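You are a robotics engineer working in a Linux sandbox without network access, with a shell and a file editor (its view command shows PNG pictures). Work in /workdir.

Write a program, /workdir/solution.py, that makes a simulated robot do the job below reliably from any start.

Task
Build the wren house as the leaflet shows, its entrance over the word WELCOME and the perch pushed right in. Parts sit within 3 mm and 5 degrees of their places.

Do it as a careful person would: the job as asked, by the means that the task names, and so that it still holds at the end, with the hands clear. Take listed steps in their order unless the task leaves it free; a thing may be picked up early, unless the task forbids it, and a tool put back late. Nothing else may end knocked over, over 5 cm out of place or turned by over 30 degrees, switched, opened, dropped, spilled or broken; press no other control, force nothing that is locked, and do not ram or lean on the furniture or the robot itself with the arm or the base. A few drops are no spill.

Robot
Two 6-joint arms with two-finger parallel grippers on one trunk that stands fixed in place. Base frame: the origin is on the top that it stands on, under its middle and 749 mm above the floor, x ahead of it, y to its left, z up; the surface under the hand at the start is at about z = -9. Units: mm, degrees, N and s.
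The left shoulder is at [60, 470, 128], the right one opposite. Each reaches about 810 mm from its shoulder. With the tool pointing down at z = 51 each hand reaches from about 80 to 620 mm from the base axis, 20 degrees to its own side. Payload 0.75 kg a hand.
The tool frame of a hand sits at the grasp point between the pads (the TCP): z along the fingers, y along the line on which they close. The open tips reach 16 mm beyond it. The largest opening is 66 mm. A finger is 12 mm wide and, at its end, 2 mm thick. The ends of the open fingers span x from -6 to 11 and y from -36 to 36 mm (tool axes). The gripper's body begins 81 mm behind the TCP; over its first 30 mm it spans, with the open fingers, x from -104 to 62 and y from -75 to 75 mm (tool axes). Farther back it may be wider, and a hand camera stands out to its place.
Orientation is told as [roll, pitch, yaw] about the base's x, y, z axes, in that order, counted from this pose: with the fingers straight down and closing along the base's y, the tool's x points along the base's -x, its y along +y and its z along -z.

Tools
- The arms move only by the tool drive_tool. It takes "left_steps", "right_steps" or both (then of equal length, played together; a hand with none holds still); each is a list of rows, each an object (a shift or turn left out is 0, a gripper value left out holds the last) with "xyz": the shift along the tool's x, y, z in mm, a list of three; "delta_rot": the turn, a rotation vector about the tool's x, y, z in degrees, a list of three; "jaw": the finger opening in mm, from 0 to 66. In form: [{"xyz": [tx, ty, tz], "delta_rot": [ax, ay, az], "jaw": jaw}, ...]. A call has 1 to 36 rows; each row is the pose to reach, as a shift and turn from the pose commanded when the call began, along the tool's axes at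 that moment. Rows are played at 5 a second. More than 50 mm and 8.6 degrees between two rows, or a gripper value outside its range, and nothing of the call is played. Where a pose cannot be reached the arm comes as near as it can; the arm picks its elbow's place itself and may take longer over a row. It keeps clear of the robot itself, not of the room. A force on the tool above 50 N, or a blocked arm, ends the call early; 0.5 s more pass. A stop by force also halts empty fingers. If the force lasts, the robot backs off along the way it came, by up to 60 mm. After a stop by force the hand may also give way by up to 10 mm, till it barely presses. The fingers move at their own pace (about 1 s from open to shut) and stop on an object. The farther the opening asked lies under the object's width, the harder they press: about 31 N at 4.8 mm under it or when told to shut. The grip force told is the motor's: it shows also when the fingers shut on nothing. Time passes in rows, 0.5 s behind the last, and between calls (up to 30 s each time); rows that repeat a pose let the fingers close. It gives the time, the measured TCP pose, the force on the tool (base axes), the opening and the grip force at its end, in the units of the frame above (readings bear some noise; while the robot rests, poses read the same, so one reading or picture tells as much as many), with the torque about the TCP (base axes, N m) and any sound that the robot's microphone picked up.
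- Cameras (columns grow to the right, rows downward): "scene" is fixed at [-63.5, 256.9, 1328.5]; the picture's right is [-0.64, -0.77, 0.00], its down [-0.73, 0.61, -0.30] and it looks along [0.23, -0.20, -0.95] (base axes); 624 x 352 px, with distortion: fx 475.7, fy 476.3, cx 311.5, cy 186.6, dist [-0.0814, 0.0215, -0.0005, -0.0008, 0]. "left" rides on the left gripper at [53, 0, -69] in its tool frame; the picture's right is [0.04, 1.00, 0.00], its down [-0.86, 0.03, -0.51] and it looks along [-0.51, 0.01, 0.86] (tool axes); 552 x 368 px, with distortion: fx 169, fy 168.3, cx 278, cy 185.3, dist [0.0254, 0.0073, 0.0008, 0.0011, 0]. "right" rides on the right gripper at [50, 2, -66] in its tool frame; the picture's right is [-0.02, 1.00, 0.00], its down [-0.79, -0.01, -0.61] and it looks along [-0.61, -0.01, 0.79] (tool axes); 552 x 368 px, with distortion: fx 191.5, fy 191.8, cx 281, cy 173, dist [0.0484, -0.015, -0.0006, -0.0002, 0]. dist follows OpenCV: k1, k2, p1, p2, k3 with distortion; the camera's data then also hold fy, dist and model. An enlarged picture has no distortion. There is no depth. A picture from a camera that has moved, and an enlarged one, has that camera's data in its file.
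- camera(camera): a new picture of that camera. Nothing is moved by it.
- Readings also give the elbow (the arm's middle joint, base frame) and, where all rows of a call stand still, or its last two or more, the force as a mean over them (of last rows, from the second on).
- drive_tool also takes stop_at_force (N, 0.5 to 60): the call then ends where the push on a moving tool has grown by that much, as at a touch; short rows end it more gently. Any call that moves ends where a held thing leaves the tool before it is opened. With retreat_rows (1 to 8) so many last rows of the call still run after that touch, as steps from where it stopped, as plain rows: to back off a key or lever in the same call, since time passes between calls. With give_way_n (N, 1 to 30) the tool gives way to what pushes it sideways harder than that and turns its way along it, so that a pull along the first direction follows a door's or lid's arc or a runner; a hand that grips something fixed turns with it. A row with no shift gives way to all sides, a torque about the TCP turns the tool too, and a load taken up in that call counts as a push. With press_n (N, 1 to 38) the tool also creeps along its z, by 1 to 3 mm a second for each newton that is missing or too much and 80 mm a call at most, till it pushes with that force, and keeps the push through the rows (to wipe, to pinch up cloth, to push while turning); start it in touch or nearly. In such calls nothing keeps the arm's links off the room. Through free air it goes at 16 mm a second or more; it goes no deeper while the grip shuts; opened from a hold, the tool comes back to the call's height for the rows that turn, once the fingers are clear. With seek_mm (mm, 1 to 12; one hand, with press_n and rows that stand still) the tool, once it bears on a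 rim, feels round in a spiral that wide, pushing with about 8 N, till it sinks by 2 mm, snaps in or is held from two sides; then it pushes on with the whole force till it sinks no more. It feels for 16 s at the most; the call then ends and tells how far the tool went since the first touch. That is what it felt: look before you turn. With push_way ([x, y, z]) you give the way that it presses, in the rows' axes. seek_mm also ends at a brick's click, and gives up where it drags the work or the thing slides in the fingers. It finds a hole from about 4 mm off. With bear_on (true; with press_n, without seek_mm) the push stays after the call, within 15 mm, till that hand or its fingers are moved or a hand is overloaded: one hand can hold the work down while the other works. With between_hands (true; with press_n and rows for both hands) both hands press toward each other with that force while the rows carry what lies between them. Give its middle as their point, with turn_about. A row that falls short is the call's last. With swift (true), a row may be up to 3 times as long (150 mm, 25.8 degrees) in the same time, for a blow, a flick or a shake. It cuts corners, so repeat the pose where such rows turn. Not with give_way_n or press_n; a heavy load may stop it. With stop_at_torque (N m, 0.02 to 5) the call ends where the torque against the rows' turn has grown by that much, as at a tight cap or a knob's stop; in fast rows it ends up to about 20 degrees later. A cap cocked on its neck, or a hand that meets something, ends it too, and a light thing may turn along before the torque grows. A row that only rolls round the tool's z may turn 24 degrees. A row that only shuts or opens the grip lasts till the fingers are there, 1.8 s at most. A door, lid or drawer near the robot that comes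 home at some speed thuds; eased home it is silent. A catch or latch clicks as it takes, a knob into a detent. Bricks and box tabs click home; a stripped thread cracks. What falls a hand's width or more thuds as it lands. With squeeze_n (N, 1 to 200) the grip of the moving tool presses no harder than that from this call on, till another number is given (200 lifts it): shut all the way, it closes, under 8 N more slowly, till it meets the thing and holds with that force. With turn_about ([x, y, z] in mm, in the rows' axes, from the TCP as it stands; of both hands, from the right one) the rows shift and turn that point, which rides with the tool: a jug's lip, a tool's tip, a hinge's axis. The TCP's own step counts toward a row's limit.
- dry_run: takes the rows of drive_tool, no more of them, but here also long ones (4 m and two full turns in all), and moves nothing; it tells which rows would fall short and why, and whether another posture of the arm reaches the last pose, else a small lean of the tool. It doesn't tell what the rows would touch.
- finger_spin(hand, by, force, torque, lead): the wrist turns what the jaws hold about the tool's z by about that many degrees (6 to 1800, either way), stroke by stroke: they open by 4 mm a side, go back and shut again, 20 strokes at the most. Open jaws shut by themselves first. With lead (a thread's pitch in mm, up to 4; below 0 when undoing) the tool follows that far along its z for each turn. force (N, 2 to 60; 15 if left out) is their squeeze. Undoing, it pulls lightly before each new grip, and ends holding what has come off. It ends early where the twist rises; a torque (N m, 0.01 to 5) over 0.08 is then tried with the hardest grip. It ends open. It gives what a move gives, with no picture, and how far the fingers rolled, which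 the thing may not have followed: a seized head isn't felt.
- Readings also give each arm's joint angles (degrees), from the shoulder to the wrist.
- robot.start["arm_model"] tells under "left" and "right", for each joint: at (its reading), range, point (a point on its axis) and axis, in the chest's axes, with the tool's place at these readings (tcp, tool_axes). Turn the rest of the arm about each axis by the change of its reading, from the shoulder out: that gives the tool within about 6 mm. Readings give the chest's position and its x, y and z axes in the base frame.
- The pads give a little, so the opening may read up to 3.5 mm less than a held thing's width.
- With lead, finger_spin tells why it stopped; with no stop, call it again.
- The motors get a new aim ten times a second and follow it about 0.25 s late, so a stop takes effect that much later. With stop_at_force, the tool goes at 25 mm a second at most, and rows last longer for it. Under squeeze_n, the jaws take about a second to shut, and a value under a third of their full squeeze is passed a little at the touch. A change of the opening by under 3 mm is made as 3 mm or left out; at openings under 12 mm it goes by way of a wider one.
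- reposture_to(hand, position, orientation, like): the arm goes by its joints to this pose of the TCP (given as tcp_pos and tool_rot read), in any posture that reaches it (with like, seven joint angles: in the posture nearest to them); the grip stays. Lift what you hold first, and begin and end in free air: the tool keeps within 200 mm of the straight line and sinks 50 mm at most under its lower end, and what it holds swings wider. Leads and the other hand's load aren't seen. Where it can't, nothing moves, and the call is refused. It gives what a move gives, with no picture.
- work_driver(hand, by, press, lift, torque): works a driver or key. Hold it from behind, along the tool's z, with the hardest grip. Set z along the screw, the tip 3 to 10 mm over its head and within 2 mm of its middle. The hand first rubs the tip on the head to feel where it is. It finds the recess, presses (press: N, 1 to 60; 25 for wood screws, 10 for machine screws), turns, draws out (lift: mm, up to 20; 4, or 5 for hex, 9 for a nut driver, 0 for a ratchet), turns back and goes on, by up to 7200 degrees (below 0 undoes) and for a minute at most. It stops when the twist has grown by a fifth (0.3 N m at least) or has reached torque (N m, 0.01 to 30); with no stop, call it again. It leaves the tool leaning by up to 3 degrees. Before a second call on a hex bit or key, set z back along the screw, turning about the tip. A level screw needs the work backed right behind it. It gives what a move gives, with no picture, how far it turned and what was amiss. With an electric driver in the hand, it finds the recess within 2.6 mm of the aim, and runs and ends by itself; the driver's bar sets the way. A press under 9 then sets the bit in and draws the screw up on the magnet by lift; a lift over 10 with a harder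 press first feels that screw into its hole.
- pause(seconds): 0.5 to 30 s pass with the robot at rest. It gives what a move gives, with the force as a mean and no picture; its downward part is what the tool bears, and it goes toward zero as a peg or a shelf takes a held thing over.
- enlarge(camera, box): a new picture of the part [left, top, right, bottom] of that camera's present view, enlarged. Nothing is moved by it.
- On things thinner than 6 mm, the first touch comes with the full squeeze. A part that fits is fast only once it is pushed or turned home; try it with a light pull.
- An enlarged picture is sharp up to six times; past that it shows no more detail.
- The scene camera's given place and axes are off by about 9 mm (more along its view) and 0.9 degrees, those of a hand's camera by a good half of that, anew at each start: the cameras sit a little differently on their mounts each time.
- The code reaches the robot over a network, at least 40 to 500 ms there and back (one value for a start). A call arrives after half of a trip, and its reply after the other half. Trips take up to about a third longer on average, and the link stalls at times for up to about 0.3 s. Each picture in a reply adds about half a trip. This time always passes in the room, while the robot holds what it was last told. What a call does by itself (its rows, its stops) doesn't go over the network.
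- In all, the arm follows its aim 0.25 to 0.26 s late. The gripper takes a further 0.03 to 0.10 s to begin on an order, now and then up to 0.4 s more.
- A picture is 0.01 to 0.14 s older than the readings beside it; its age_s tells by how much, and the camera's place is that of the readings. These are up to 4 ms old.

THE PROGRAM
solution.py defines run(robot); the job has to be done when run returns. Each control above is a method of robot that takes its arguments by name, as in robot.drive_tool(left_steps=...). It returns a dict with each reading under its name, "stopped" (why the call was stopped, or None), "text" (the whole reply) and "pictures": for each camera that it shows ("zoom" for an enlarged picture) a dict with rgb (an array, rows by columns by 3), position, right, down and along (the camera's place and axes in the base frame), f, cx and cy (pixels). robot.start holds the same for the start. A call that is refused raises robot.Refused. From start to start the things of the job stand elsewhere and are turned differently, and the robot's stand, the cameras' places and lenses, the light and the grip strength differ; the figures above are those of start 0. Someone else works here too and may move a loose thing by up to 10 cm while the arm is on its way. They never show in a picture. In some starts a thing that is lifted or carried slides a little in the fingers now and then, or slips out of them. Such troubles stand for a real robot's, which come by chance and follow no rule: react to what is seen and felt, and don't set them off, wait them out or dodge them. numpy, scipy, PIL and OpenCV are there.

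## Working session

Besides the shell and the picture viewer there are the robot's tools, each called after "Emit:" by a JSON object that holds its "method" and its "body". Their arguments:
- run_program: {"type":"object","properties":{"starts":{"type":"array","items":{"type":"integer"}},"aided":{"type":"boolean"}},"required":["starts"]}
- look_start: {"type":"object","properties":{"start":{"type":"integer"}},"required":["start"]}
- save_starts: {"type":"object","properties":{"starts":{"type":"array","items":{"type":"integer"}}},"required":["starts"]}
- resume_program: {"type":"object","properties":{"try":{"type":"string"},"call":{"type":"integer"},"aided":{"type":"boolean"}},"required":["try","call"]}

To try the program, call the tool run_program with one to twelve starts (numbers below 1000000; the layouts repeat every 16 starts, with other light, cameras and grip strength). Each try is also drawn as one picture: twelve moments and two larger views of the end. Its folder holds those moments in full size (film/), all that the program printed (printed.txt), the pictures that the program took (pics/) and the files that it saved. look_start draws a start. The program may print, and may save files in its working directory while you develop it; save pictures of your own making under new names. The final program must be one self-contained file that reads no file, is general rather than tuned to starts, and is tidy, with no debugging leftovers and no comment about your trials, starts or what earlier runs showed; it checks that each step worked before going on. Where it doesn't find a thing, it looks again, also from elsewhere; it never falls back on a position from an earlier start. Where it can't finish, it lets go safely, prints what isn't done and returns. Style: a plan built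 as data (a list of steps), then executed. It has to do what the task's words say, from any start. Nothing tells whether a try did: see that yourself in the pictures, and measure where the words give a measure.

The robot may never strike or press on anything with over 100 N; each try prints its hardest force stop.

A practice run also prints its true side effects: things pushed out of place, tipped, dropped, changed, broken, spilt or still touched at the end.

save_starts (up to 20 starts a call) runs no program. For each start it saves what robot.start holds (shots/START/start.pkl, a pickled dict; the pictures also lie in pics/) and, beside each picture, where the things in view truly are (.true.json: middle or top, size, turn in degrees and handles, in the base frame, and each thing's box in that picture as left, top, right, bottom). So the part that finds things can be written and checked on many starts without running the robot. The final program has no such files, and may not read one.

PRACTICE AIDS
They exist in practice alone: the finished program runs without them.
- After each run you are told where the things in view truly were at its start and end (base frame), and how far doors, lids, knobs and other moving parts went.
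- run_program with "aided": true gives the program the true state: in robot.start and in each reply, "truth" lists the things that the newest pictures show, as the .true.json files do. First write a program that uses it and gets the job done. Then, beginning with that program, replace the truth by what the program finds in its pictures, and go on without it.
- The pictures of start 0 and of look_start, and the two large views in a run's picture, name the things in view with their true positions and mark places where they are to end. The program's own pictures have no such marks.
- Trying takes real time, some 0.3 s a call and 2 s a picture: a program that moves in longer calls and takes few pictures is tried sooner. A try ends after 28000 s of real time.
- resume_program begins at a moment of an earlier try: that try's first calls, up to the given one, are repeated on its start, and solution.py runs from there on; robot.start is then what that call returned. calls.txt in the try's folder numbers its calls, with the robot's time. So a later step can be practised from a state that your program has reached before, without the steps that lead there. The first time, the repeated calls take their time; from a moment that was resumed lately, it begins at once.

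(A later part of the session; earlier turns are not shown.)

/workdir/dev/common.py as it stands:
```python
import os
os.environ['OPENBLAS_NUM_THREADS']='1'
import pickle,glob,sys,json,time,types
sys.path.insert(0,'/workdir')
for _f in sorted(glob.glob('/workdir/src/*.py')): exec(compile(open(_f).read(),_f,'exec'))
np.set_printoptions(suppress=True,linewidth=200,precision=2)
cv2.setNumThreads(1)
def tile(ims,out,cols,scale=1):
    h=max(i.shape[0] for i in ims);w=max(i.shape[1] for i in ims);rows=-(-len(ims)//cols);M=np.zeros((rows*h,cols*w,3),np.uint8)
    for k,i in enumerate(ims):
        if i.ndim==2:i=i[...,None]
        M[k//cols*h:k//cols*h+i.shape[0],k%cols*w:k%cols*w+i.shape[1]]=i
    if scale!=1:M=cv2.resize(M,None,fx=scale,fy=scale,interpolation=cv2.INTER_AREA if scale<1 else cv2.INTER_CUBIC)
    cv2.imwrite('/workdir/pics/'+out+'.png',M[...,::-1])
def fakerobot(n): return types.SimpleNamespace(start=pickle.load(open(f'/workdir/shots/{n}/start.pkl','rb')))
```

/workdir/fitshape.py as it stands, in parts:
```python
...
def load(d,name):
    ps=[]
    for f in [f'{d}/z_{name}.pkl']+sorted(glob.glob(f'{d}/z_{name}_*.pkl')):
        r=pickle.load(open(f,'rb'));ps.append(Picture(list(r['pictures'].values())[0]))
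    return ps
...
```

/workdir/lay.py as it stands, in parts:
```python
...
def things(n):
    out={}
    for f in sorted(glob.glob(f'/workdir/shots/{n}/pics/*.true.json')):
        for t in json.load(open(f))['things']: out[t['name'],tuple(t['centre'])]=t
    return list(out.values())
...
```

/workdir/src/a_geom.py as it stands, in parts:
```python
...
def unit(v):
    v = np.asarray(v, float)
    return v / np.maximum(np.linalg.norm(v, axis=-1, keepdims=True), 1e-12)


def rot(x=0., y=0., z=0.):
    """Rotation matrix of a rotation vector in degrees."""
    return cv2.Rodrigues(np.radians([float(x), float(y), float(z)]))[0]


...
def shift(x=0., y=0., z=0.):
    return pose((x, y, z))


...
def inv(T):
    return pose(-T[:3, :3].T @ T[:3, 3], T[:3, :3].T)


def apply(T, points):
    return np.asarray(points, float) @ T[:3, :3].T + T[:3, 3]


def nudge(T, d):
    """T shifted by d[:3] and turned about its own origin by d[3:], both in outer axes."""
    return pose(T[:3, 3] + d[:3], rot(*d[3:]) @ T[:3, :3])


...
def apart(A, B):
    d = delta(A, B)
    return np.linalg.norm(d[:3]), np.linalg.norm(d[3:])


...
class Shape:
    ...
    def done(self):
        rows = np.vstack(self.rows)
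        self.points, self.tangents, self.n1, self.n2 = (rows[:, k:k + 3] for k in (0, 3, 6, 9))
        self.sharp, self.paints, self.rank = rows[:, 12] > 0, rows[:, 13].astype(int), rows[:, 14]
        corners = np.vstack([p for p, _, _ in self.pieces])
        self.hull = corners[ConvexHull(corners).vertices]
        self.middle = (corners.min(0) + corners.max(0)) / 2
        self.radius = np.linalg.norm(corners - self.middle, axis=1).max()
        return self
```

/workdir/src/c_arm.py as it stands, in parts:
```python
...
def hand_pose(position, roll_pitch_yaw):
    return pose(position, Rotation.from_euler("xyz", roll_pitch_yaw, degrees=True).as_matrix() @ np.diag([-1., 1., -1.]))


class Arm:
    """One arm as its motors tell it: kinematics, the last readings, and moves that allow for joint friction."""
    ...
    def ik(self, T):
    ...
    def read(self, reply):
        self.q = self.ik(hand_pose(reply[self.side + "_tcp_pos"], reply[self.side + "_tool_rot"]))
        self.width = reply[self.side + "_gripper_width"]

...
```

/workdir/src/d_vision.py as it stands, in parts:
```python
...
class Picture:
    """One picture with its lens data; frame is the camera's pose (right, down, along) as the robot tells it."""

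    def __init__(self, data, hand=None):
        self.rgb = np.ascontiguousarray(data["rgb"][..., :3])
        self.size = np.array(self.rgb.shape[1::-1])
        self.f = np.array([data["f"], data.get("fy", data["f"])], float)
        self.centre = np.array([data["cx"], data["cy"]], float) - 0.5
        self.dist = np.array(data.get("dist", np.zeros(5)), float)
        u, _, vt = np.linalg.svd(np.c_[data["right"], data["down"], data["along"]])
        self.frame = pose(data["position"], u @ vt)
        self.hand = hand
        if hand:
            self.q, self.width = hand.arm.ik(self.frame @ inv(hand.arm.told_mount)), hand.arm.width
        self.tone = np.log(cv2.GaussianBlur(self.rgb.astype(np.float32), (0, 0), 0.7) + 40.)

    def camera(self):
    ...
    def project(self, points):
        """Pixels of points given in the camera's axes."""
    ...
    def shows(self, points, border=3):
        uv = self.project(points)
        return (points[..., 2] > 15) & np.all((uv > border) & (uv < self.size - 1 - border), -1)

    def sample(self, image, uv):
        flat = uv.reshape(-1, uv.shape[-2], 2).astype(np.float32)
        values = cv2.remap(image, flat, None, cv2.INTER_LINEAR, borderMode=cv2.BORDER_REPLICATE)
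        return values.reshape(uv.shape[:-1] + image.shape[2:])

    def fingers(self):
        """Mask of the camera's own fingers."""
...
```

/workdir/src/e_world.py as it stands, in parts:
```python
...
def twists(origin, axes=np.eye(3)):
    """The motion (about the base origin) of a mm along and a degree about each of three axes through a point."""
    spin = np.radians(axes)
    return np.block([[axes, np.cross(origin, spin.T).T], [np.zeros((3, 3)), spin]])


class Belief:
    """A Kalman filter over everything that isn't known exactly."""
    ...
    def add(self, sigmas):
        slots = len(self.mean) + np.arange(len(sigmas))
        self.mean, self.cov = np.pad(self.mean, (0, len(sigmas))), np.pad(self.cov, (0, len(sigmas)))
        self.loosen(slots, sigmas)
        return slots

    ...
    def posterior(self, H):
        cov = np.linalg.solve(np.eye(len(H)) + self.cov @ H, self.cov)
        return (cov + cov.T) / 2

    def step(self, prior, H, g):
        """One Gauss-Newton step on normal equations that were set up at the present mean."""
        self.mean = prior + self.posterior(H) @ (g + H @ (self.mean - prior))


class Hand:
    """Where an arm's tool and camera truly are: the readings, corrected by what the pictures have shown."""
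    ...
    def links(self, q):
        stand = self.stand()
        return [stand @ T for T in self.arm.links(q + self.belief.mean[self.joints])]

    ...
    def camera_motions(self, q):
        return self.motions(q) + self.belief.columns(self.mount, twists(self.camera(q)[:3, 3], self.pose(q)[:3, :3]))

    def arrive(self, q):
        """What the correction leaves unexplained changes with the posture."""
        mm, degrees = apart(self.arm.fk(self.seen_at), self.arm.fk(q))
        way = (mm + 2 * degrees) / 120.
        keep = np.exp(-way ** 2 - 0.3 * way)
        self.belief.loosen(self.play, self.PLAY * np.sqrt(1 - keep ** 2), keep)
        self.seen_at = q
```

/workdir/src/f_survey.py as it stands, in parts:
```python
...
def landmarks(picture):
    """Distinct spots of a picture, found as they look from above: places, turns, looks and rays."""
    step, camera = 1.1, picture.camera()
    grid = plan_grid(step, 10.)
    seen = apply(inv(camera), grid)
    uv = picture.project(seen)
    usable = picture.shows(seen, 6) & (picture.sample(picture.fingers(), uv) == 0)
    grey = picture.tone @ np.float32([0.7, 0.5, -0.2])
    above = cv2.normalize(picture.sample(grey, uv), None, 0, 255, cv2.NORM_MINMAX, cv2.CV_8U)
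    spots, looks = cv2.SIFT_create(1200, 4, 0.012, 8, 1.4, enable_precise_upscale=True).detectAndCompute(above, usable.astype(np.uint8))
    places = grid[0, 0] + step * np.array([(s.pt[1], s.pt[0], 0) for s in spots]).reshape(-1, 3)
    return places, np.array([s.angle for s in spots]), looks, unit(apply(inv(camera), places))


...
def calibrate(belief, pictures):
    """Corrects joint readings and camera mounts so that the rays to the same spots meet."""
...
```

```bash
cd /workdir && cat >> src/e_world.py <<'E'


class Solid:
    """A shape at a place."""

    def __init__(self, shape, T, scale=1.):
        self.shape, self.T, self.scale = shape, T, scale
        self.middle, self.radius = self.outward(shape.middle), shape.radius * scale

    def outward(self, points):
        return apply(self.T, points * self.scale)

    def inward(self, points):
        return apply(inv(self.T), points) / self.scale

    def hides(self, eye, points):
        eye = self.inward(eye)
        rays = self.inward(points) - eye
        lengths = np.linalg.norm(rays, axis=1)
        rays, towards = unit(rays), self.shape.middle - eye
        near = np.flatnonzero(towards @ towards - (rays @ towards) ** 2 < self.shape.radius ** 2)
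        hidden = np.zeros(len(points), bool)
        if len(near):
            planes, starts = self.shape.planes, self.shape.starts
            slopes = rays[near] @ planes[:, :3].T + 1e-12
            cuts = -(planes[:, :3] @ eye + planes[:, 3] + 0.03) / slopes
            enter = np.maximum.reduceat(np.where(slopes < 0, cuts, 0), starts, 1)
            leave = np.minimum.reduceat(np.where(slopes > 0, cuts, 1e9), starts, 1)
            hidden[near] = ((enter < leave) & (enter < lengths[near, None] - 0.2)).any(1)
        return hidden

    def gaps(self, points, limit):
        """At least how far each point is from the solid, up to the limit."""
        local, gaps = self.inward(points), np.full(len(points), float(limit))
        near = (abs(local - self.shape.middle) < self.shape.half + limit).all(1)
        if near.any():
            heights = local[near] @ self.shape.planes[:, :3].T + self.shape.planes[:, 3]
            gaps[near] = np.minimum(np.maximum.reduceat(heights, self.shape.starts, 1).min(1) * self.scale, limit)
        return gaps


class Part:
    """A part of the kit. Its bearer is a hand, the house's floor, or None for the work top."""

    def __init__(self, world, kind):
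        self.world, self.belief, self.kind, self.shape = world, world.belief, kind, SHAPES[kind]
        self.slots = self.belief.add(np.ones(6))
        self.put(None, pose(), np.ones(6))

    def put(self, bearer, T, sigmas, pivot=None):
        """Believes the part at T, give or take sigmas along and about the pivot's axes; both in the bearer's frame."""
        self.bearer = bearer
        self.pivot = pose(T[:3, 3]) if pivot is None else pivot
        self.rest = inv(self.pivot) @ T
        self.belief.loosen(self.slots, sigmas, 0.)

    def loosen(self, sigmas):
        self.belief.loosen(self.slots, sigmas)

    def local(self):
        return self.pivot @ nudge(pose(), self.belief.mean[self.slots]) @ self.rest

    def pose(self):
        return self.bearer.pose() @ self.local() if self.bearer else self.local()

    def motions(self):
        T = (self.bearer.pose() if self.bearer else pose()) @ self.pivot @ pose(self.belief.mean[self.slots[:3]])
        own = self.belief.columns(self.slots, twists(T[:3, 3], T[:3, :3]))
        return own + self.bearer.motions() if self.bearer else own

    def solid(self):
        return Solid(self.shape, self.pose(), self.world.scale())


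class Outline:
    """The edges of a part that a picture ought to show, and the edges that it does show near them."""

    SPACING, MOST = 5., 260
    QUIRKS = np.array([0.08, 0.08, 0.08, 0.06, 0.06, 0.06, 0.15, 0.5])     # errors that all its points share

    def __init__(self, picture, part, screens):
        self.picture, self.part = picture, part
        shape, solid, camera = part.shape, part.solid(), picture.camera()
        M = inv(camera) @ solid.T
        view = unit(solid.inward(camera[:3, 3]) - shape.points)
        a, b = (view * shape.n1).sum(1), (view * shape.n2).sum(1)
        keep = np.flatnonzero((a * b < 0) | shape.sharp & (np.minimum(a, b) > 0.08))
        seen = apply(M, shape.points[keep] * solid.scale)
        along = picture.project(seen + shape.STEP * shape.tangents[keep] @ M[:3, :3].T) - picture.project(seen)
        length = np.linalg.norm(along, axis=1) * picture.shows(seen, 5)
        chosen = shape.rank[keep] < length / max(self.SPACING, length.sum() / self.MOST)
        keep, seen, along = keep[chosen], seen[chosen], along[chosen]
        for screen in screens:
            chosen = ~screen.hides(camera[:3, 3], apply(camera, seen))
            keep, seen, along = keep[chosen], seen[chosen], along[chosen]
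        self.points, self.paints, self.rim = shape.points[keep], shape.paints[keep], (a * b)[keep] < 0
        self.uv, self.along = picture.project(seen), unit(along)
        self.across = self.along[:, ::-1] * (-1, 1)
        out = shape.n1[keep] + shape.n2[keep]
        self.across *= np.where(((picture.project(seen + 0.2 * out @ M[:3, :3].T) - self.uv) * self.across).sum(1) < 0, -1, 1)[:, None]
        side = unit(np.cross(view[keep], shape.tangents[keep]))
        lean = (side * out).sum(1)
        self.points = self.points - side * (shape.bevel * self.rim * (lean - np.sign(lean)))[:, None]

    def __len__(self):
        return len(self.points)

    def linearize(self):
        """How far each point has moved across its edge, and how that changes with the part's motion, size and bulge."""
        picture, solid, camera = self.picture, self.part.solid(), self.picture.camera()
        places = solid.outward(self.points)
        seen = apply(inv(camera), places)
        uv = picture.project(seen)
        slope = np.stack([((picture.project(seen + 0.01 * axis) - uv) * self.across).sum(1) * 100 for axis in camera[:3, :3]], 1)
        centre = places.mean(0)
        self.drift = ((uv - self.uv) * self.across).sum(1)
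        self.J = np.c_[slope, np.radians(np.cross(places - centre, slope)),
                       (slope * (places - solid.T[:3, 3])).sum(1) / 100, self.rim]
        motions = self.part.motions() - picture.hand.camera_motions(picture.q)
        self.chain = np.vstack([np.linalg.solve(twists(centre), motions), self.part.belief.columns(self.part.world.size, [[1.], [0.]])])

    def search(self, reach):
        """Finds the steps in colour within reach (pixels) of each point."""
        picture, self.reach = self.picture, reach
        offsets = np.arange(-reach - 4, reach + 5)
        line = self.uv[:, None] + offsets[None, :, None] * self.across[:, None]
        strips = [picture.sample(picture.smooth, line + k * self.along[:, None]) for k in (-2.2, -0.7, 0.7, 2.2)]
        colour, sideways = sum(strips) / 4, (strips[3] - strips[0])[:, 4:-4] / 2.2
        rise = np.linalg.norm(colour[:, 4:-2] - colour[:, 2:-4], axis=-1)
        before, here, after = rise[:, :-2], rise[:, 1:-1], rise[:, 2:]
        self.offsets = offsets[4:-4] + np.clip(0.5 * (before - after) / np.minimum(before - 2 * here + after, -1e-6), -0.5, 0.5)
        clear = (here - np.linalg.norm(sideways, axis=-1) - 1.) / (colour[:, 4:-4].mean(-1) + 40)
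        inner, outer = (picture.likeness(c, self.paints[:, None]) for c in (colour[:, 1:-7], colour[:, 7:-1]))
        fitting = np.where(self.rim[:, None], inner * (1 - 0.5 * outer), 0.6 * np.maximum(inner, outer))
        self.evidence = ((here > before) & (here >= after)) * np.clip(clear / 0.1, 0, 1) * (0.25 + 0.75 * fitting)

    def match(self, tolerance):
        """The miss to the likeliest edge at each point, and that edge's weight."""
        miss = self.offsets - self.drift[:, None]
        weight = self.evidence / (1 + (miss / tolerance) ** 2) ** 2
        best = weight.argmax(1)[:, None]
        return np.take_along_axis(miss, best, 1)[:, 0], np.take_along_axis(weight, best, 1)[:, 0]

    def equations(self, tolerance):
        miss, weight = self.match(tolerance)
        weighed = self.J.T * weight / (0.5 * tolerance) ** 2
        H, g = weighed @ self.J, weighed @ miss
        doubt = np.linalg.inv(np.eye(8) + H * self.QUIRKS ** 2)
        return self.chain.T @ doubt @ H @ self.chain, self.chain.T @ doubt @ g

    def hits(self):
        return (((abs(self.offsets - self.drift[:, None]) < 1.5) * self.evidence).max(1) / 0.3).clip(0, 1)


class World:
    """The hands and the parts, kept in step with the pictures."""

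    def __init__(self, robot):
        self.robot, self.belief = robot, Belief()
        self.left, self.right = self.hands = [Hand(self.belief, Arm(robot, side)) for side in ("left", "right")]
        self.size = self.belief.add([5.])
        self.parts = []

    def scale(self):
        return 1 + self.belief.mean[self.size[0]] / 100

    def other(self, hand):
        return self.right if hand is self.left else self.left

    def outlines(self, pictures, parts):
        solids, outlines = [part.solid() for part in self.parts], []
        for picture in pictures:
            screens = picture.hand.fingers(picture.q, picture.width) + solids
            screens += self.other(picture.hand).solids(*picture.other_arm)
            outlines += [Outline(picture, part, screens) for part in parts if picture.may_show(part.solid())]
        outlines = [outline for outline in outlines if len(outline) >= 6]
        for outline in outlines:
            outline.linearize()
        return outlines

    def spread(self, outline, cov):
        """By how many pixels the outline may be off."""
        return np.sqrt(np.percentile(((outline.J @ (outline.chain @ cov @ outline.chain.T)) * outline.J).sum(1), 90) + 1e-9)

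    def align(self, pictures, part):
        """Searches the whole range in which a part (with all it bears) may lie for the place where its edges show."""
        belief, random = self.belief, np.random.default_rng(0)
        family = [p for p in self.parts if part in (p, p.bearer)]
        root = np.linalg.cholesky(belief.cov[np.ix_(part.slots, part.slots)] + 1e-6 * np.eye(6))
        start = belief.mean[part.slots].copy()
        for width in (1.3, 0.4):
            outlines = self.outlines(pictures, family)
            if not outlines:
                return
            J = np.vstack([o.J @ o.chain[:, part.slots] for o in outlines]) @ root
            reach = int(np.clip(2.5 * width * np.percentile(np.linalg.norm(J, axis=1), 90), 5, 70))
            for outline in outlines:
                outline.search(reach)
            evidence = np.pad(np.vstack([o.evidence for o in outlines]), ((0, 0), (20, 20))).astype(np.float32)
            stride = 1 + len(J) // 600
            J, evidence = J[::stride], evidence[::stride]
            gone = np.linalg.solve(root, belief.mean[part.slots] - start)
            best = np.zeros((1, 6))
            for blur in np.geomspace(max(reach / 7, 1.5), 1., 8):
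                jitter = width * 7 * blur / reach * (1 if len(best) == 1 else 0.3)
                guesses = np.vstack([best, best[random.integers(len(best), size=700)] + random.normal(0, jitter, (700, 6))])
                soft = np.max([np.roll(evidence, k, 1) * np.exp(-0.5 * (k / blur) ** 2) for k in range(-int(2 * blur), int(2 * blur) + 1)], 0)
                columns = np.clip(np.rint(J @ guesses.T) + reach + 20, 0, soft.shape[1] - 1).astype(int)
                scores = np.take_along_axis(soft, columns, 1).sum(0) - 0.002 * len(J) * ((guesses + gone) ** 2).sum(1)
                best = guesses[np.argsort(-scores)[:25]]
            belief.mean[part.slots] += root @ best[0]

    def see(self, pictures, loose=(), parts=None):
        """Fits the belief to pictures taken at one moment; tells for each part which share of its edges shows."""
        belief = self.belief
        for picture in pictures:
            picture.hand.arrive(picture.q)
        prior = belief.mean.copy()
        for part in loose:
            self.align(pictures, part)
        cov = belief.cov.copy()
        for part in loose:
            cov[part.slots] = cov[:, part.slots] = 0
        for last in (False, True):
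            outlines = self.outlines(pictures, self.parts if parts is None else parts)
            spreads = [1.5 if last else np.clip(1.5 * self.spread(o, cov), 2.5, 10) for o in outlines]
            for outline, spread in zip(outlines, spreads):
                outline.search(int(2 * spread + 1))
            for progress in (0., 1.) if last else (0., 0.3, 0.6, 0.9):
                H, g = np.zeros_like(cov), np.zeros_like(prior)
                for outline, spread in zip(outlines, spreads):
                    more = outline.equations(spread ** (1 - progress) * 1.2 ** progress)
                    H, g = H + more[0], g + more[1]
                belief.step(prior, H, g)
                for outline in outlines:
                    outline.linearize()
        belief.cov = belief.posterior(H)
        hits = {o.part: np.concatenate([p.hits() for p in outlines if p.part is o.part]) for o in outlines}
        return {part: found.sum() / (len(found) + 5) for part, found in hits.items()}
E
python3 - <<'E'
s=open('/workdir/src/a_geom.py').read()
s=s.replace('''        self.middle = (corners.min(0) + corners.max(0)) / 2
''','''        self.planes = np.vstack([planes for _, planes, _ in self.pieces])
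        self.starts = np.cumsum([0] + [len(planes) for _, planes, _ in self.pieces[:-1]])
        self.middle, self.half = (corners.min(0) + corners.max(0)) / 2, np.ptp(corners, axis=0) / 2
''')
open('/workdir/src/a_geom.py','w').write(s)
s=open('/workdir/src/e_world.py').read()
s=s.replace('''    def arrive(self''','''    def fingers(self, q, width):
        return [Solid(shape, self.pose(q) @ shift(y=side * width / 2)) for side, shape in FINGERS.items()]

    def solids(self, q, width):
        return self.fingers(q, width) + [Solid(PALM, self.pose(q)), Solid(FOREARM, self.links(q)[2])]

    def arrive(self''')
open('/workdir/src/e_world.py','w').write(s)
s=open('/workdir/src/d_vision.py').read()
s=s.replace("data, hand=None)","data, hand=None, other=None)").replace('''hand.arm.width
''','''hand.arm.width
            self.other_arm = other.arm.q, other.arm.width
''').replace("self.tone = np.log(cv2.GaussianBlur(self.rgb.astype(np.float32), (0, 0), 0.7) + 40.)","self.smooth = cv2.GaussianBlur(self.rgb.astype(np.float32), (0, 0), 0.8)")
s=s.replace('''    def sample(''','''    def may_show(self, solid):
        x, y, z = apply(inv(self.camera()), solid.middle)
        low, high = -self.centre / self.f, (self.size - self.centre) / self.f
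        beyond = np.r_[(low * z - (x, y)) / np.hypot(1, low), ((x, y) - high * z) / np.hypot(1, high)]
        return beyond.max() < solid.radius

    def likeness(self, colours, paints):
        return np.ones(colours.shape[:-1])

    def sample(''')
open('/workdir/src/d_vision.py','w').write(s)
s=open('/workdir/src/f_survey.py').read()
s=s.replace("picture.tone @","np.log(picture.smooth + 40) @")
open('/workdir/src/f_survey.py','w').write(s)
E
cat >> dev/common.py <<'E'
KIND={'wren house floor':'floor','entrance gable':'entrance gable','plain gable':'plain gable','side board':'board','roof slat':'slat','ridge beam':'beam','chimney pot':'pot','perch':'perch'}
def truth_parts(n):
    from lay import things
    ts=things(n%16);d={t['name']:np.array(t['size']) for t in ts}
    s=(d['wren house floor'][:2].sum()+d['roof slat'][1]+d['ridge beam'][0])/660;out=[]
    for t in ts:
        k=KIND.get(t['name'])
        if not k: continue
        R=rot(z=t['yaw'])
        if k=='perch': R=R@rot(x=-90)
        out.append((k,pose(np.array(t['centre'])-R@SHAPES[k].middle*s,R)))
    return out,s
def survey_pics(w,n,cols=(4,5),run='012'):
    L=pickle.load(open(f'/workdir/runs/{run}_start{n}/survey.pkl','rb'))
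    for h in w.hands: h.arm.q=h.arm.ik(hand_pose((290,500*h.arm.sign,230),(0,0,0)))
    return [[Picture(l[c],*(w.hands if l[0]=='left' else w.hands[::-1])) for c in cols] for l in L]
def overlay(w,pic,z=1):
    im=cv2.resize(pic.rgb,None,fx=z,fy=z,interpolation=cv2.INTER_CUBIC)
    for o in w.outlines([pic],w.parts):
        o.search(4)
        for u,h in zip(o.uv,o.hits()): cv2.circle(im,tuple(np.round(((u+.5)*z-.5)*16).astype(int)),14,(0,255,255) if h>.5 else (255,0,255),-1,cv2.LINE_AA,4)
    return im
E
cat > dev/t_fit.py <<'E'
from common import *
def job(n):
    t=time.time();w=World(fakerobot(n));V=survey_pics(w,n);calibrate(w.belief,[v[0] for v in V]);c0=[v[0].camera() for v in V]
    tp,s=truth_parts(n);w.belief.loosen(w.size,[.5],0);w.belief.mean[w.size]=100*(s-1)
    for k,T in tp: p=Part(w,k);p.put(None,T,[.4,.4,.4,.1,.1,.4]);w.parts.append(p)
    sh={}
    for v in V:
        for p,x in w.see(v).items(): sh.setdefault(p.kind,[]).append(x)
    cams=[]
    for v in V: w.see(v);cams.append(v[0].camera())
    pickle.dump((cams,[(p.kind,p.pose()) for p in w.parts],w.scale()),open(f'/workdir/runs/012_start{n}/fit.pkl','wb'))
    if n==5:
        ims=[]
        for i in(3,5,10,14):w.see(V[i]);ims.append(overlay(w,V[i][1],1.7))
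        tile(ims,'a',2)
    return n,round(time.time()-t),round(s,3),round(w.scale(),3),np.mean([apart(a,b) for a,b in zip(c0,cams)],0),np.array([np.median(sh[k]) for k in SHAPES]),w.belief.mean[w.left.mount],w.belief.mean[w.left.base]
from multiprocessing import Pool
for r in Pool(2).map(job,range(12)):print(*r)
E
cd dev && python3 t_fit.py
```

```text
0 10 1.006 1.007 [6.86 0.94] [0.57 0.41 0.3  0.44 0.7  0.69 0.77 0.84] [-0.91 -8.91  1.42 -0.3   0.13  0.08] [ 2.   -3.03 -9.28  0.01 -0.53 -0.37]
1 10 1.018 1.018 [4.28 0.26] [0.76 0.83 0.65 0.74 0.84 0.88 0.8  0.63] [ 4.43 -1.37 -2.6  -0.09 -0.07  0.05] [-1.43  0.4   0.06 -0.1  -0.15  0.04]
2 10 1.014 1.012 [6.64 0.57] [0.82 0.76 0.75 0.68 0.82 0.82 0.79 0.54] [-7.31 -0.38  5.66 -0.04  0.08  0.07] [ 0.78  1.19 -1.5  -0.1   0.29  0.18]
3 11 1.044 1.044 [4.68 0.56] [0.82 0.71 0.78 0.72 0.83 0.81 0.62 0.55] [ 1.59 -0.64 -2.49  0.24 -0.11 -0.  ] [ 4.99 -1.43 -0.23 -0.03  0.17 -0.18]
4 11 0.938 0.937 [7.82 1.15] [0.76 0.4  0.44 0.53 0.81 0.88 0.76 0.57] [-4.11  1.83  2.05 -0.49 -0.57  0.  ] [-8.1  -4.95 -4.41  0.21 -1.23  0.23]
5 11 0.948 0.946 [7.   0.41] [0.84 0.74 0.7  0.75 0.81 0.78 0.78 0.56] [-1.37 -1.9  -4.58  0.19 -0.37  0.  ] [3.4  0.47 1.42 0.14 0.35 0.08]
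6 11 1.0 0.997 [4.34 0.79] [0.76 0.35 0.49 0.69 0.84 0.83 0.75 0.57] [ 1.91 -3.25 -7.23 -0.43  0.27  0.02] [-5.17  2.35 -3.97  0.07 -0.56  0.23]
7 11 1.076 1.075 [6.59 0.26] [0.77 0.72 0.7  0.7  0.82 0.73 0.72 0.58] [ 0.43 -6.44 -9.77  0.29  0.02  0.11] [-5.77  1.26 -1.63 -0.12 -0.29 -0.05]
8 10 0.95 0.953 [5.38 1.12] [0.69 0.43 0.42 0.53 0.76 0.74 0.81 0.81] [-3.66  1.85 -2.15 -0.28  0.71  0.04] [-1.67 -4.92  2.94  0.1  -0.54  0.34]
9 10 1.08 1.081 [5.35 0.66] [0.75 0.83 0.72 0.7  0.8  0.7  0.74 0.5 ] [-4.18 -7.07 -4.74 -0.16  0.18  0.11] [ 4.04  1.46 -1.45  0.07 -0.28  0.24]
10 10 1.0 1.013 [7.51 0.71] [0.56 0.78 0.64 0.69 0.78 0.65 0.69 0.5 ] [ 1.06 -3.36 -2.6  -0.68 -0.18  0.05] [-0.74 -1.84 -2.92  0.3  -0.47 -0.19]
11 9 1.0 1.001 [4.61 0.29] [0.77 0.75 0.71 0.71 0.83 0.86 0.67 0.54] [ 7.29  0.78 -1.63 -0.1   0.29  0.05] [ 0.21  0.38  0.45 -0.05  0.06  0.07]
```

View /workdir/pics/a.png

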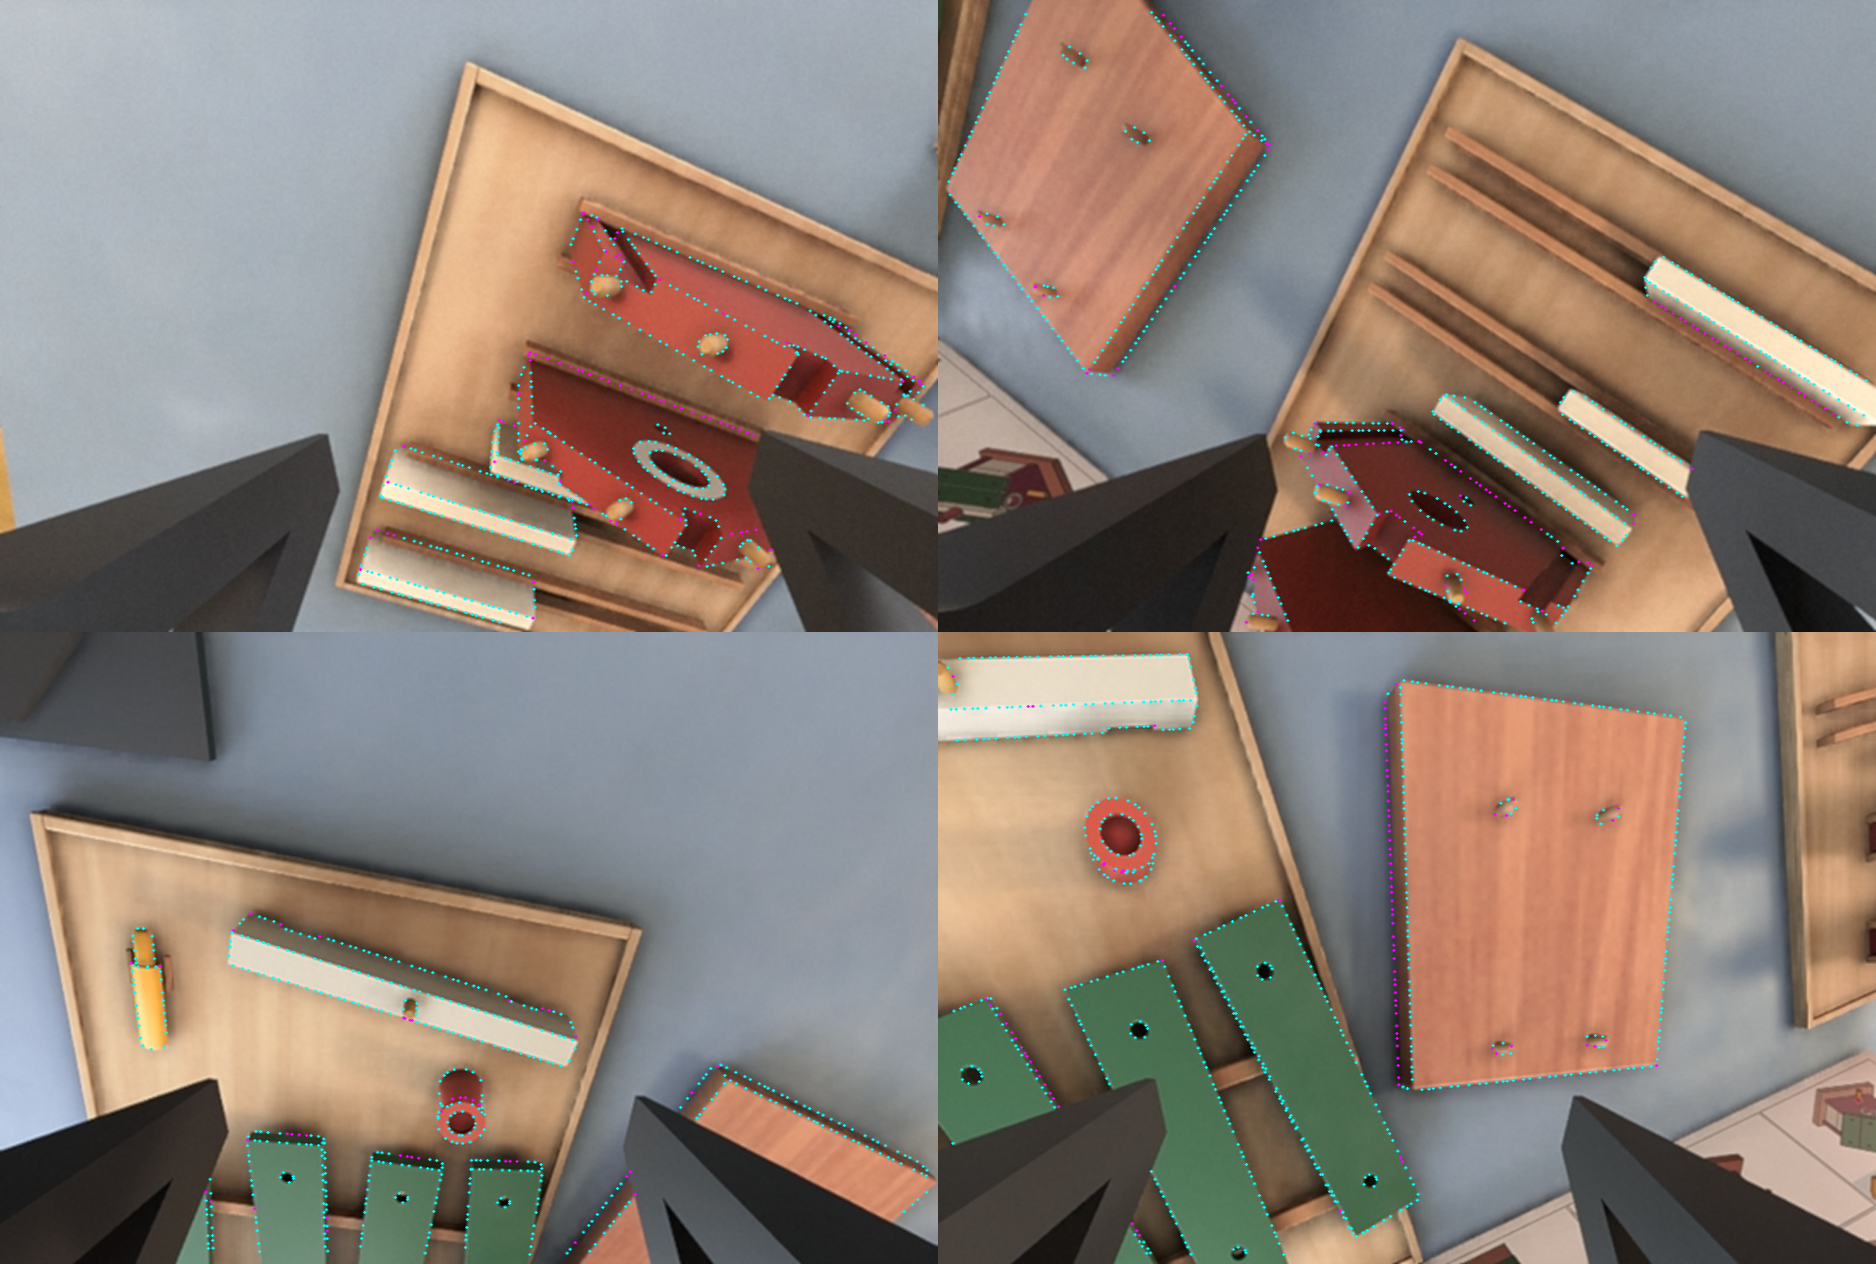

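```bash
cd /workdir && python3 - <<'E'
s=open('/workdir/src/e_world.py').read()
s=s.replace('''    def equations(self, tolerance):''','''    def equations(self, tolerance, slack):''').replace("H * self.QUIRKS ** 2)","H * (self.QUIRKS + np.pad(slack, (0, 2))) ** 2)")
s=s.replace('''        """Fits the belief to pictures taken at one moment; tells for each part which share of its edges shows."""
        belief = self.belief
        for picture in pictures:
            picture.hand.arrive(picture.q)
''','''        """Fits the belief to pictures; tells for each part which share of its edges shows."""
        belief = self.belief
        for picture in pictures:
            picture.hand.arrive(picture.q)
        roaming = any(abs(picture.q - picture.hand.seen_at).max() > 1 for picture in pictures)
''').replace("outline.equations(spread ** (1 - progress) * 1.2 ** progress)","outline.equations(spread ** (1 - progress) * 1.2 ** progress + roaming, Hand.PLAY * roaming)").replace("outline.search(int(2 * spread + 1))","outline.search(int(2 * (spread + roaming) + 1))")
open('/workdir/src/e_world.py','w').write(s)
E
cat > dev/t_fit.py <<'E'
from common import *
def job(n):
    t=time.time();w=World(fakerobot(n));V=survey_pics(w,n);full=[v[0] for v in V];calibrate(w.belief,full)
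    tp,s=truth_parts(n);w.belief.loosen(w.size,[.5],0);w.belief.mean[w.size]=100*(s-1)
    G=Part(w,'pot');G.put(None,pose(),[5,5,5,.5,.5,.5],shift(350))
    for k,T in tp: p=Part(w,k);p.put(G,T,[.4,.4,.4,.1,.1,.4]);w.parts.append(p)
    w.see(full,[G]);w.see([v[1] for v in V])
    sh={};cams=[];cols=[]
    for v in V:
        for p,x in w.see(v).items(): sh.setdefault(p.kind,[]).append(x)
        cams.append(v[0].camera())
        for pic in v:
            d={}
            for o in w.outlines([pic],w.parts):
                o.search(4);ok=o.rim&(o.hits()>.5)&(o.paints==o.part.shape.paint)
                if o.part.kind[-5:] in('gable','board'): ok&=o.points[:,2]>15
                if ok.sum()>4: d.setdefault(o.part.shape.paint,[]).append(pic.sample(pic.smooth,(o.uv-3*o.across)[ok][None])[0])
            cols.append((pic.rgb,pic.fingers(),{k:np.vstack(x) for k,x in d.items()}))
    pickle.dump((cams,[(p.kind,p.pose()) for p in w.parts],w.scale(),cols),open(f'/workdir/runs/012_start{n}/fit.pkl','wb'))
    return n,round(time.time()-t),round(s,3),round(w.scale(),3),np.array([np.median(sh[k]) for k in SHAPES]),w.belief.mean[w.left.mount],w.belief.mean[G.slots]
from multiprocessing import Pool
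for r in Pool(2).map(job,range(12)):print(*r)
E
cd dev && python3 t_fit.py
```

```text
0 13 1.006 1.005 [0.79 0.79 0.78 0.74 0.82 0.79 0.79 0.62] [-3.07 -6.   -0.26  0.26  0.41  0.08] [ 2.96  0.1  -1.17 -0.02  0.38 -0.14]
1 12 1.018 1.017 [0.78 0.82 0.66 0.74 0.84 0.88 0.8  0.62] [ 4.37 -1.36 -2.11 -0.1  -0.06  0.05] [ 1.91  0.64 -0.96 -0.03  0.19  0.1 ]
2 13 1.014 1.014 [0.77 0.8  0.74 0.7  0.81 0.82 0.79 0.6 ] [-6.93 -0.    5.96  0.01  0.02  0.05] [-3.17 -0.59  0.82  0.01  0.04 -0.21]
3 13 1.044 1.044 [0.81 0.84 0.81 0.71 0.83 0.82 0.63 0.55] [ 1.84 -0.4  -2.41  0.27 -0.17  0.  ] [-1.51  1.55  0.19  0.06  0.02  0.25]
4 12 0.938 0.936 [0.81 0.8  0.7  0.78 0.83 0.89 0.76 0.6 ] [-4.02  2.54  2.75 -0.39 -0.67 -0.02] [-4.09  1.13  0.16  0.02 -0.04  0.11]
5 13 0.948 0.946 [0.84 0.76 0.7  0.8  0.81 0.77 0.78 0.58] [-1.24 -2.19 -5.19  0.12 -0.36  0.02] [-1.54  0.89 -0.11  0.   -0.14  0.09]
6 12 1.0 1.002 [0.76 0.72 0.74 0.73 0.86 0.86 0.73 0.61] [ 1.47 -0.54 -6.81 -0.11  0.41 -0.02] [ 0.9  -3.09 -1.17  0.03  0.29 -0.45]
7 14 1.076 1.075 [0.81 0.73 0.75 0.75 0.82 0.69 0.78 0.56] [ 0.25 -6.25 -9.92  0.33  0.1   0.11] [ 2.97 -0.15 -0.56  0.02  0.18 -0.08]
8 13 0.95 0.953 [0.74 0.58 0.63 0.73 0.82 0.78 0.8  0.8 ] [-0.12  3.41  3.11 -0.22 -0.    0.03] [-2.74  0.88  0.72 -0.08  0.27  0.24]
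9 13 1.08 1.08 [0.78 0.83 0.71 0.71 0.81 0.63 0.74 0.5 ] [-4.42 -7.16 -3.99 -0.19  0.17  0.12] [-3.31 -2.41 -0.49  0.19  0.1  -0.18]
10 13 1.0 1.001 [0.75 0.81 0.7  0.74 0.83 0.66 0.68 0.55] [ 1.58 -3.32 -1.77 -0.69 -0.16  0.05] [ 0.84 -0.04 -1.2   0.04  0.   -0.09]
11 12 1.0 1.001 [0.76 0.76 0.72 0.73 0.83 0.85 0.67 0.54] [ 7.17  0.81 -1.44 -0.1   0.29  0.05] [-2.72 -1.87  0.98  0.03 -0.12 -0.26]
```

```bash
cd /workdir/dev && cat > t_col.py <<'E'
from common import *
def chroma(c):
    t=np.log(c+10.);return np.stack([t[...,0]-t[...,1],t[...,1]-t[...,2]],-1)
COL={PINE:(255,150,60),RED:(255,0,0),WHITE:(255,255,255),GREEN:(0,200,0),CLAY:(255,0,255),YELLOW:(255,255,0),'tray':(140,120,80),'table':(80,120,255)}
ims=[];big=np.zeros((330,450,3),np.uint8);tab=[]
from lay import things
for n in range(12):
    cams,parts,s,cols=pickle.load(open(f'/workdir/runs/012_start{n}/fit.pkl','rb'));im=np.zeros((330,450,3),np.uint8)
    w=World(fakerobot(n));V=survey_pics(w,n);sol=[Solid(SHAPES[k],T,s*1.05) for k,T in parts]
    px=lambda ab:(int(150+ab[0]*170),int(230-ab[1]*150))
    for g in np.arange(-1,2,.5): cv2.line(im,px((g,-2)),px((g,3)),(50,50,50) if g else (110,110,110));cv2.line(im,px((-2,g)),px((3,g)),(50,50,50) if g else (110,110,110))
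    rng=np.random.default_rng(0);tray=np.vstack([t['centre']+rng.uniform(-100,100,(100,3))*[1,1,0] for t in things(n) if 'rack' in t['name']]);table=rng.uniform([80,-300,-5],[140,300,-5],(60,3))
    for k,(rgb,fm,d) in enumerate(cols):
        pic=V[k//2][k%2];C=cams[k//2]
        for name,P in(('tray',tray),('table',table)):
            ok=~np.any([x.hides(C[:3,3],P) for x in sol],0)&pic.shows(apply(inv(C),P));uv=pic.project(apply(inv(C),P))
            ok&=pic.sample(fm,uv[None])[0]==0
            if ok.sum()>4:d[name]=pic.sample(pic.smooth,uv[ok][None])[0]
        for p,c in d.items(): cv2.circle(im,px(np.median(chroma(c),0)),2,COL[p],-1 if k<18 else 1)
    cv2.putText(im,str(n),(5,20),0,.6,(255,255,255));ims.append(im);tab.append([d for _,_,d in cols])
tile(ims,'a',4);pickle.dump(tab,open('cols.pkl','wb'))
for p in COL:
    X=np.vstack([chroma(d[p])[:40] for t in tab for d in t if p in d]);print(p,X.mean(0),X.std(0),np.corrcoef(X.T)[0,1].round(2))
E
python3 t_col.py
```

```text
0 [0.26 0.29] [0.09 0.13] 0.45
1 [0.7  0.14] [0.22 0.19] 0.13
2 [0.01 0.09] [0.05 0.07] 0.32
3 [-0.3   0.23] [0.1 0.1] -0.38
4 [0.57 0.37] [0.11 0.18] -0.26
5 [0.18 0.95] [0.08 0.32] 0.23
tray [0.15 0.3 ] [0.08 0.09] 0.22
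table [-0.16 -0.08] [0.05 0.07] 0.14
```

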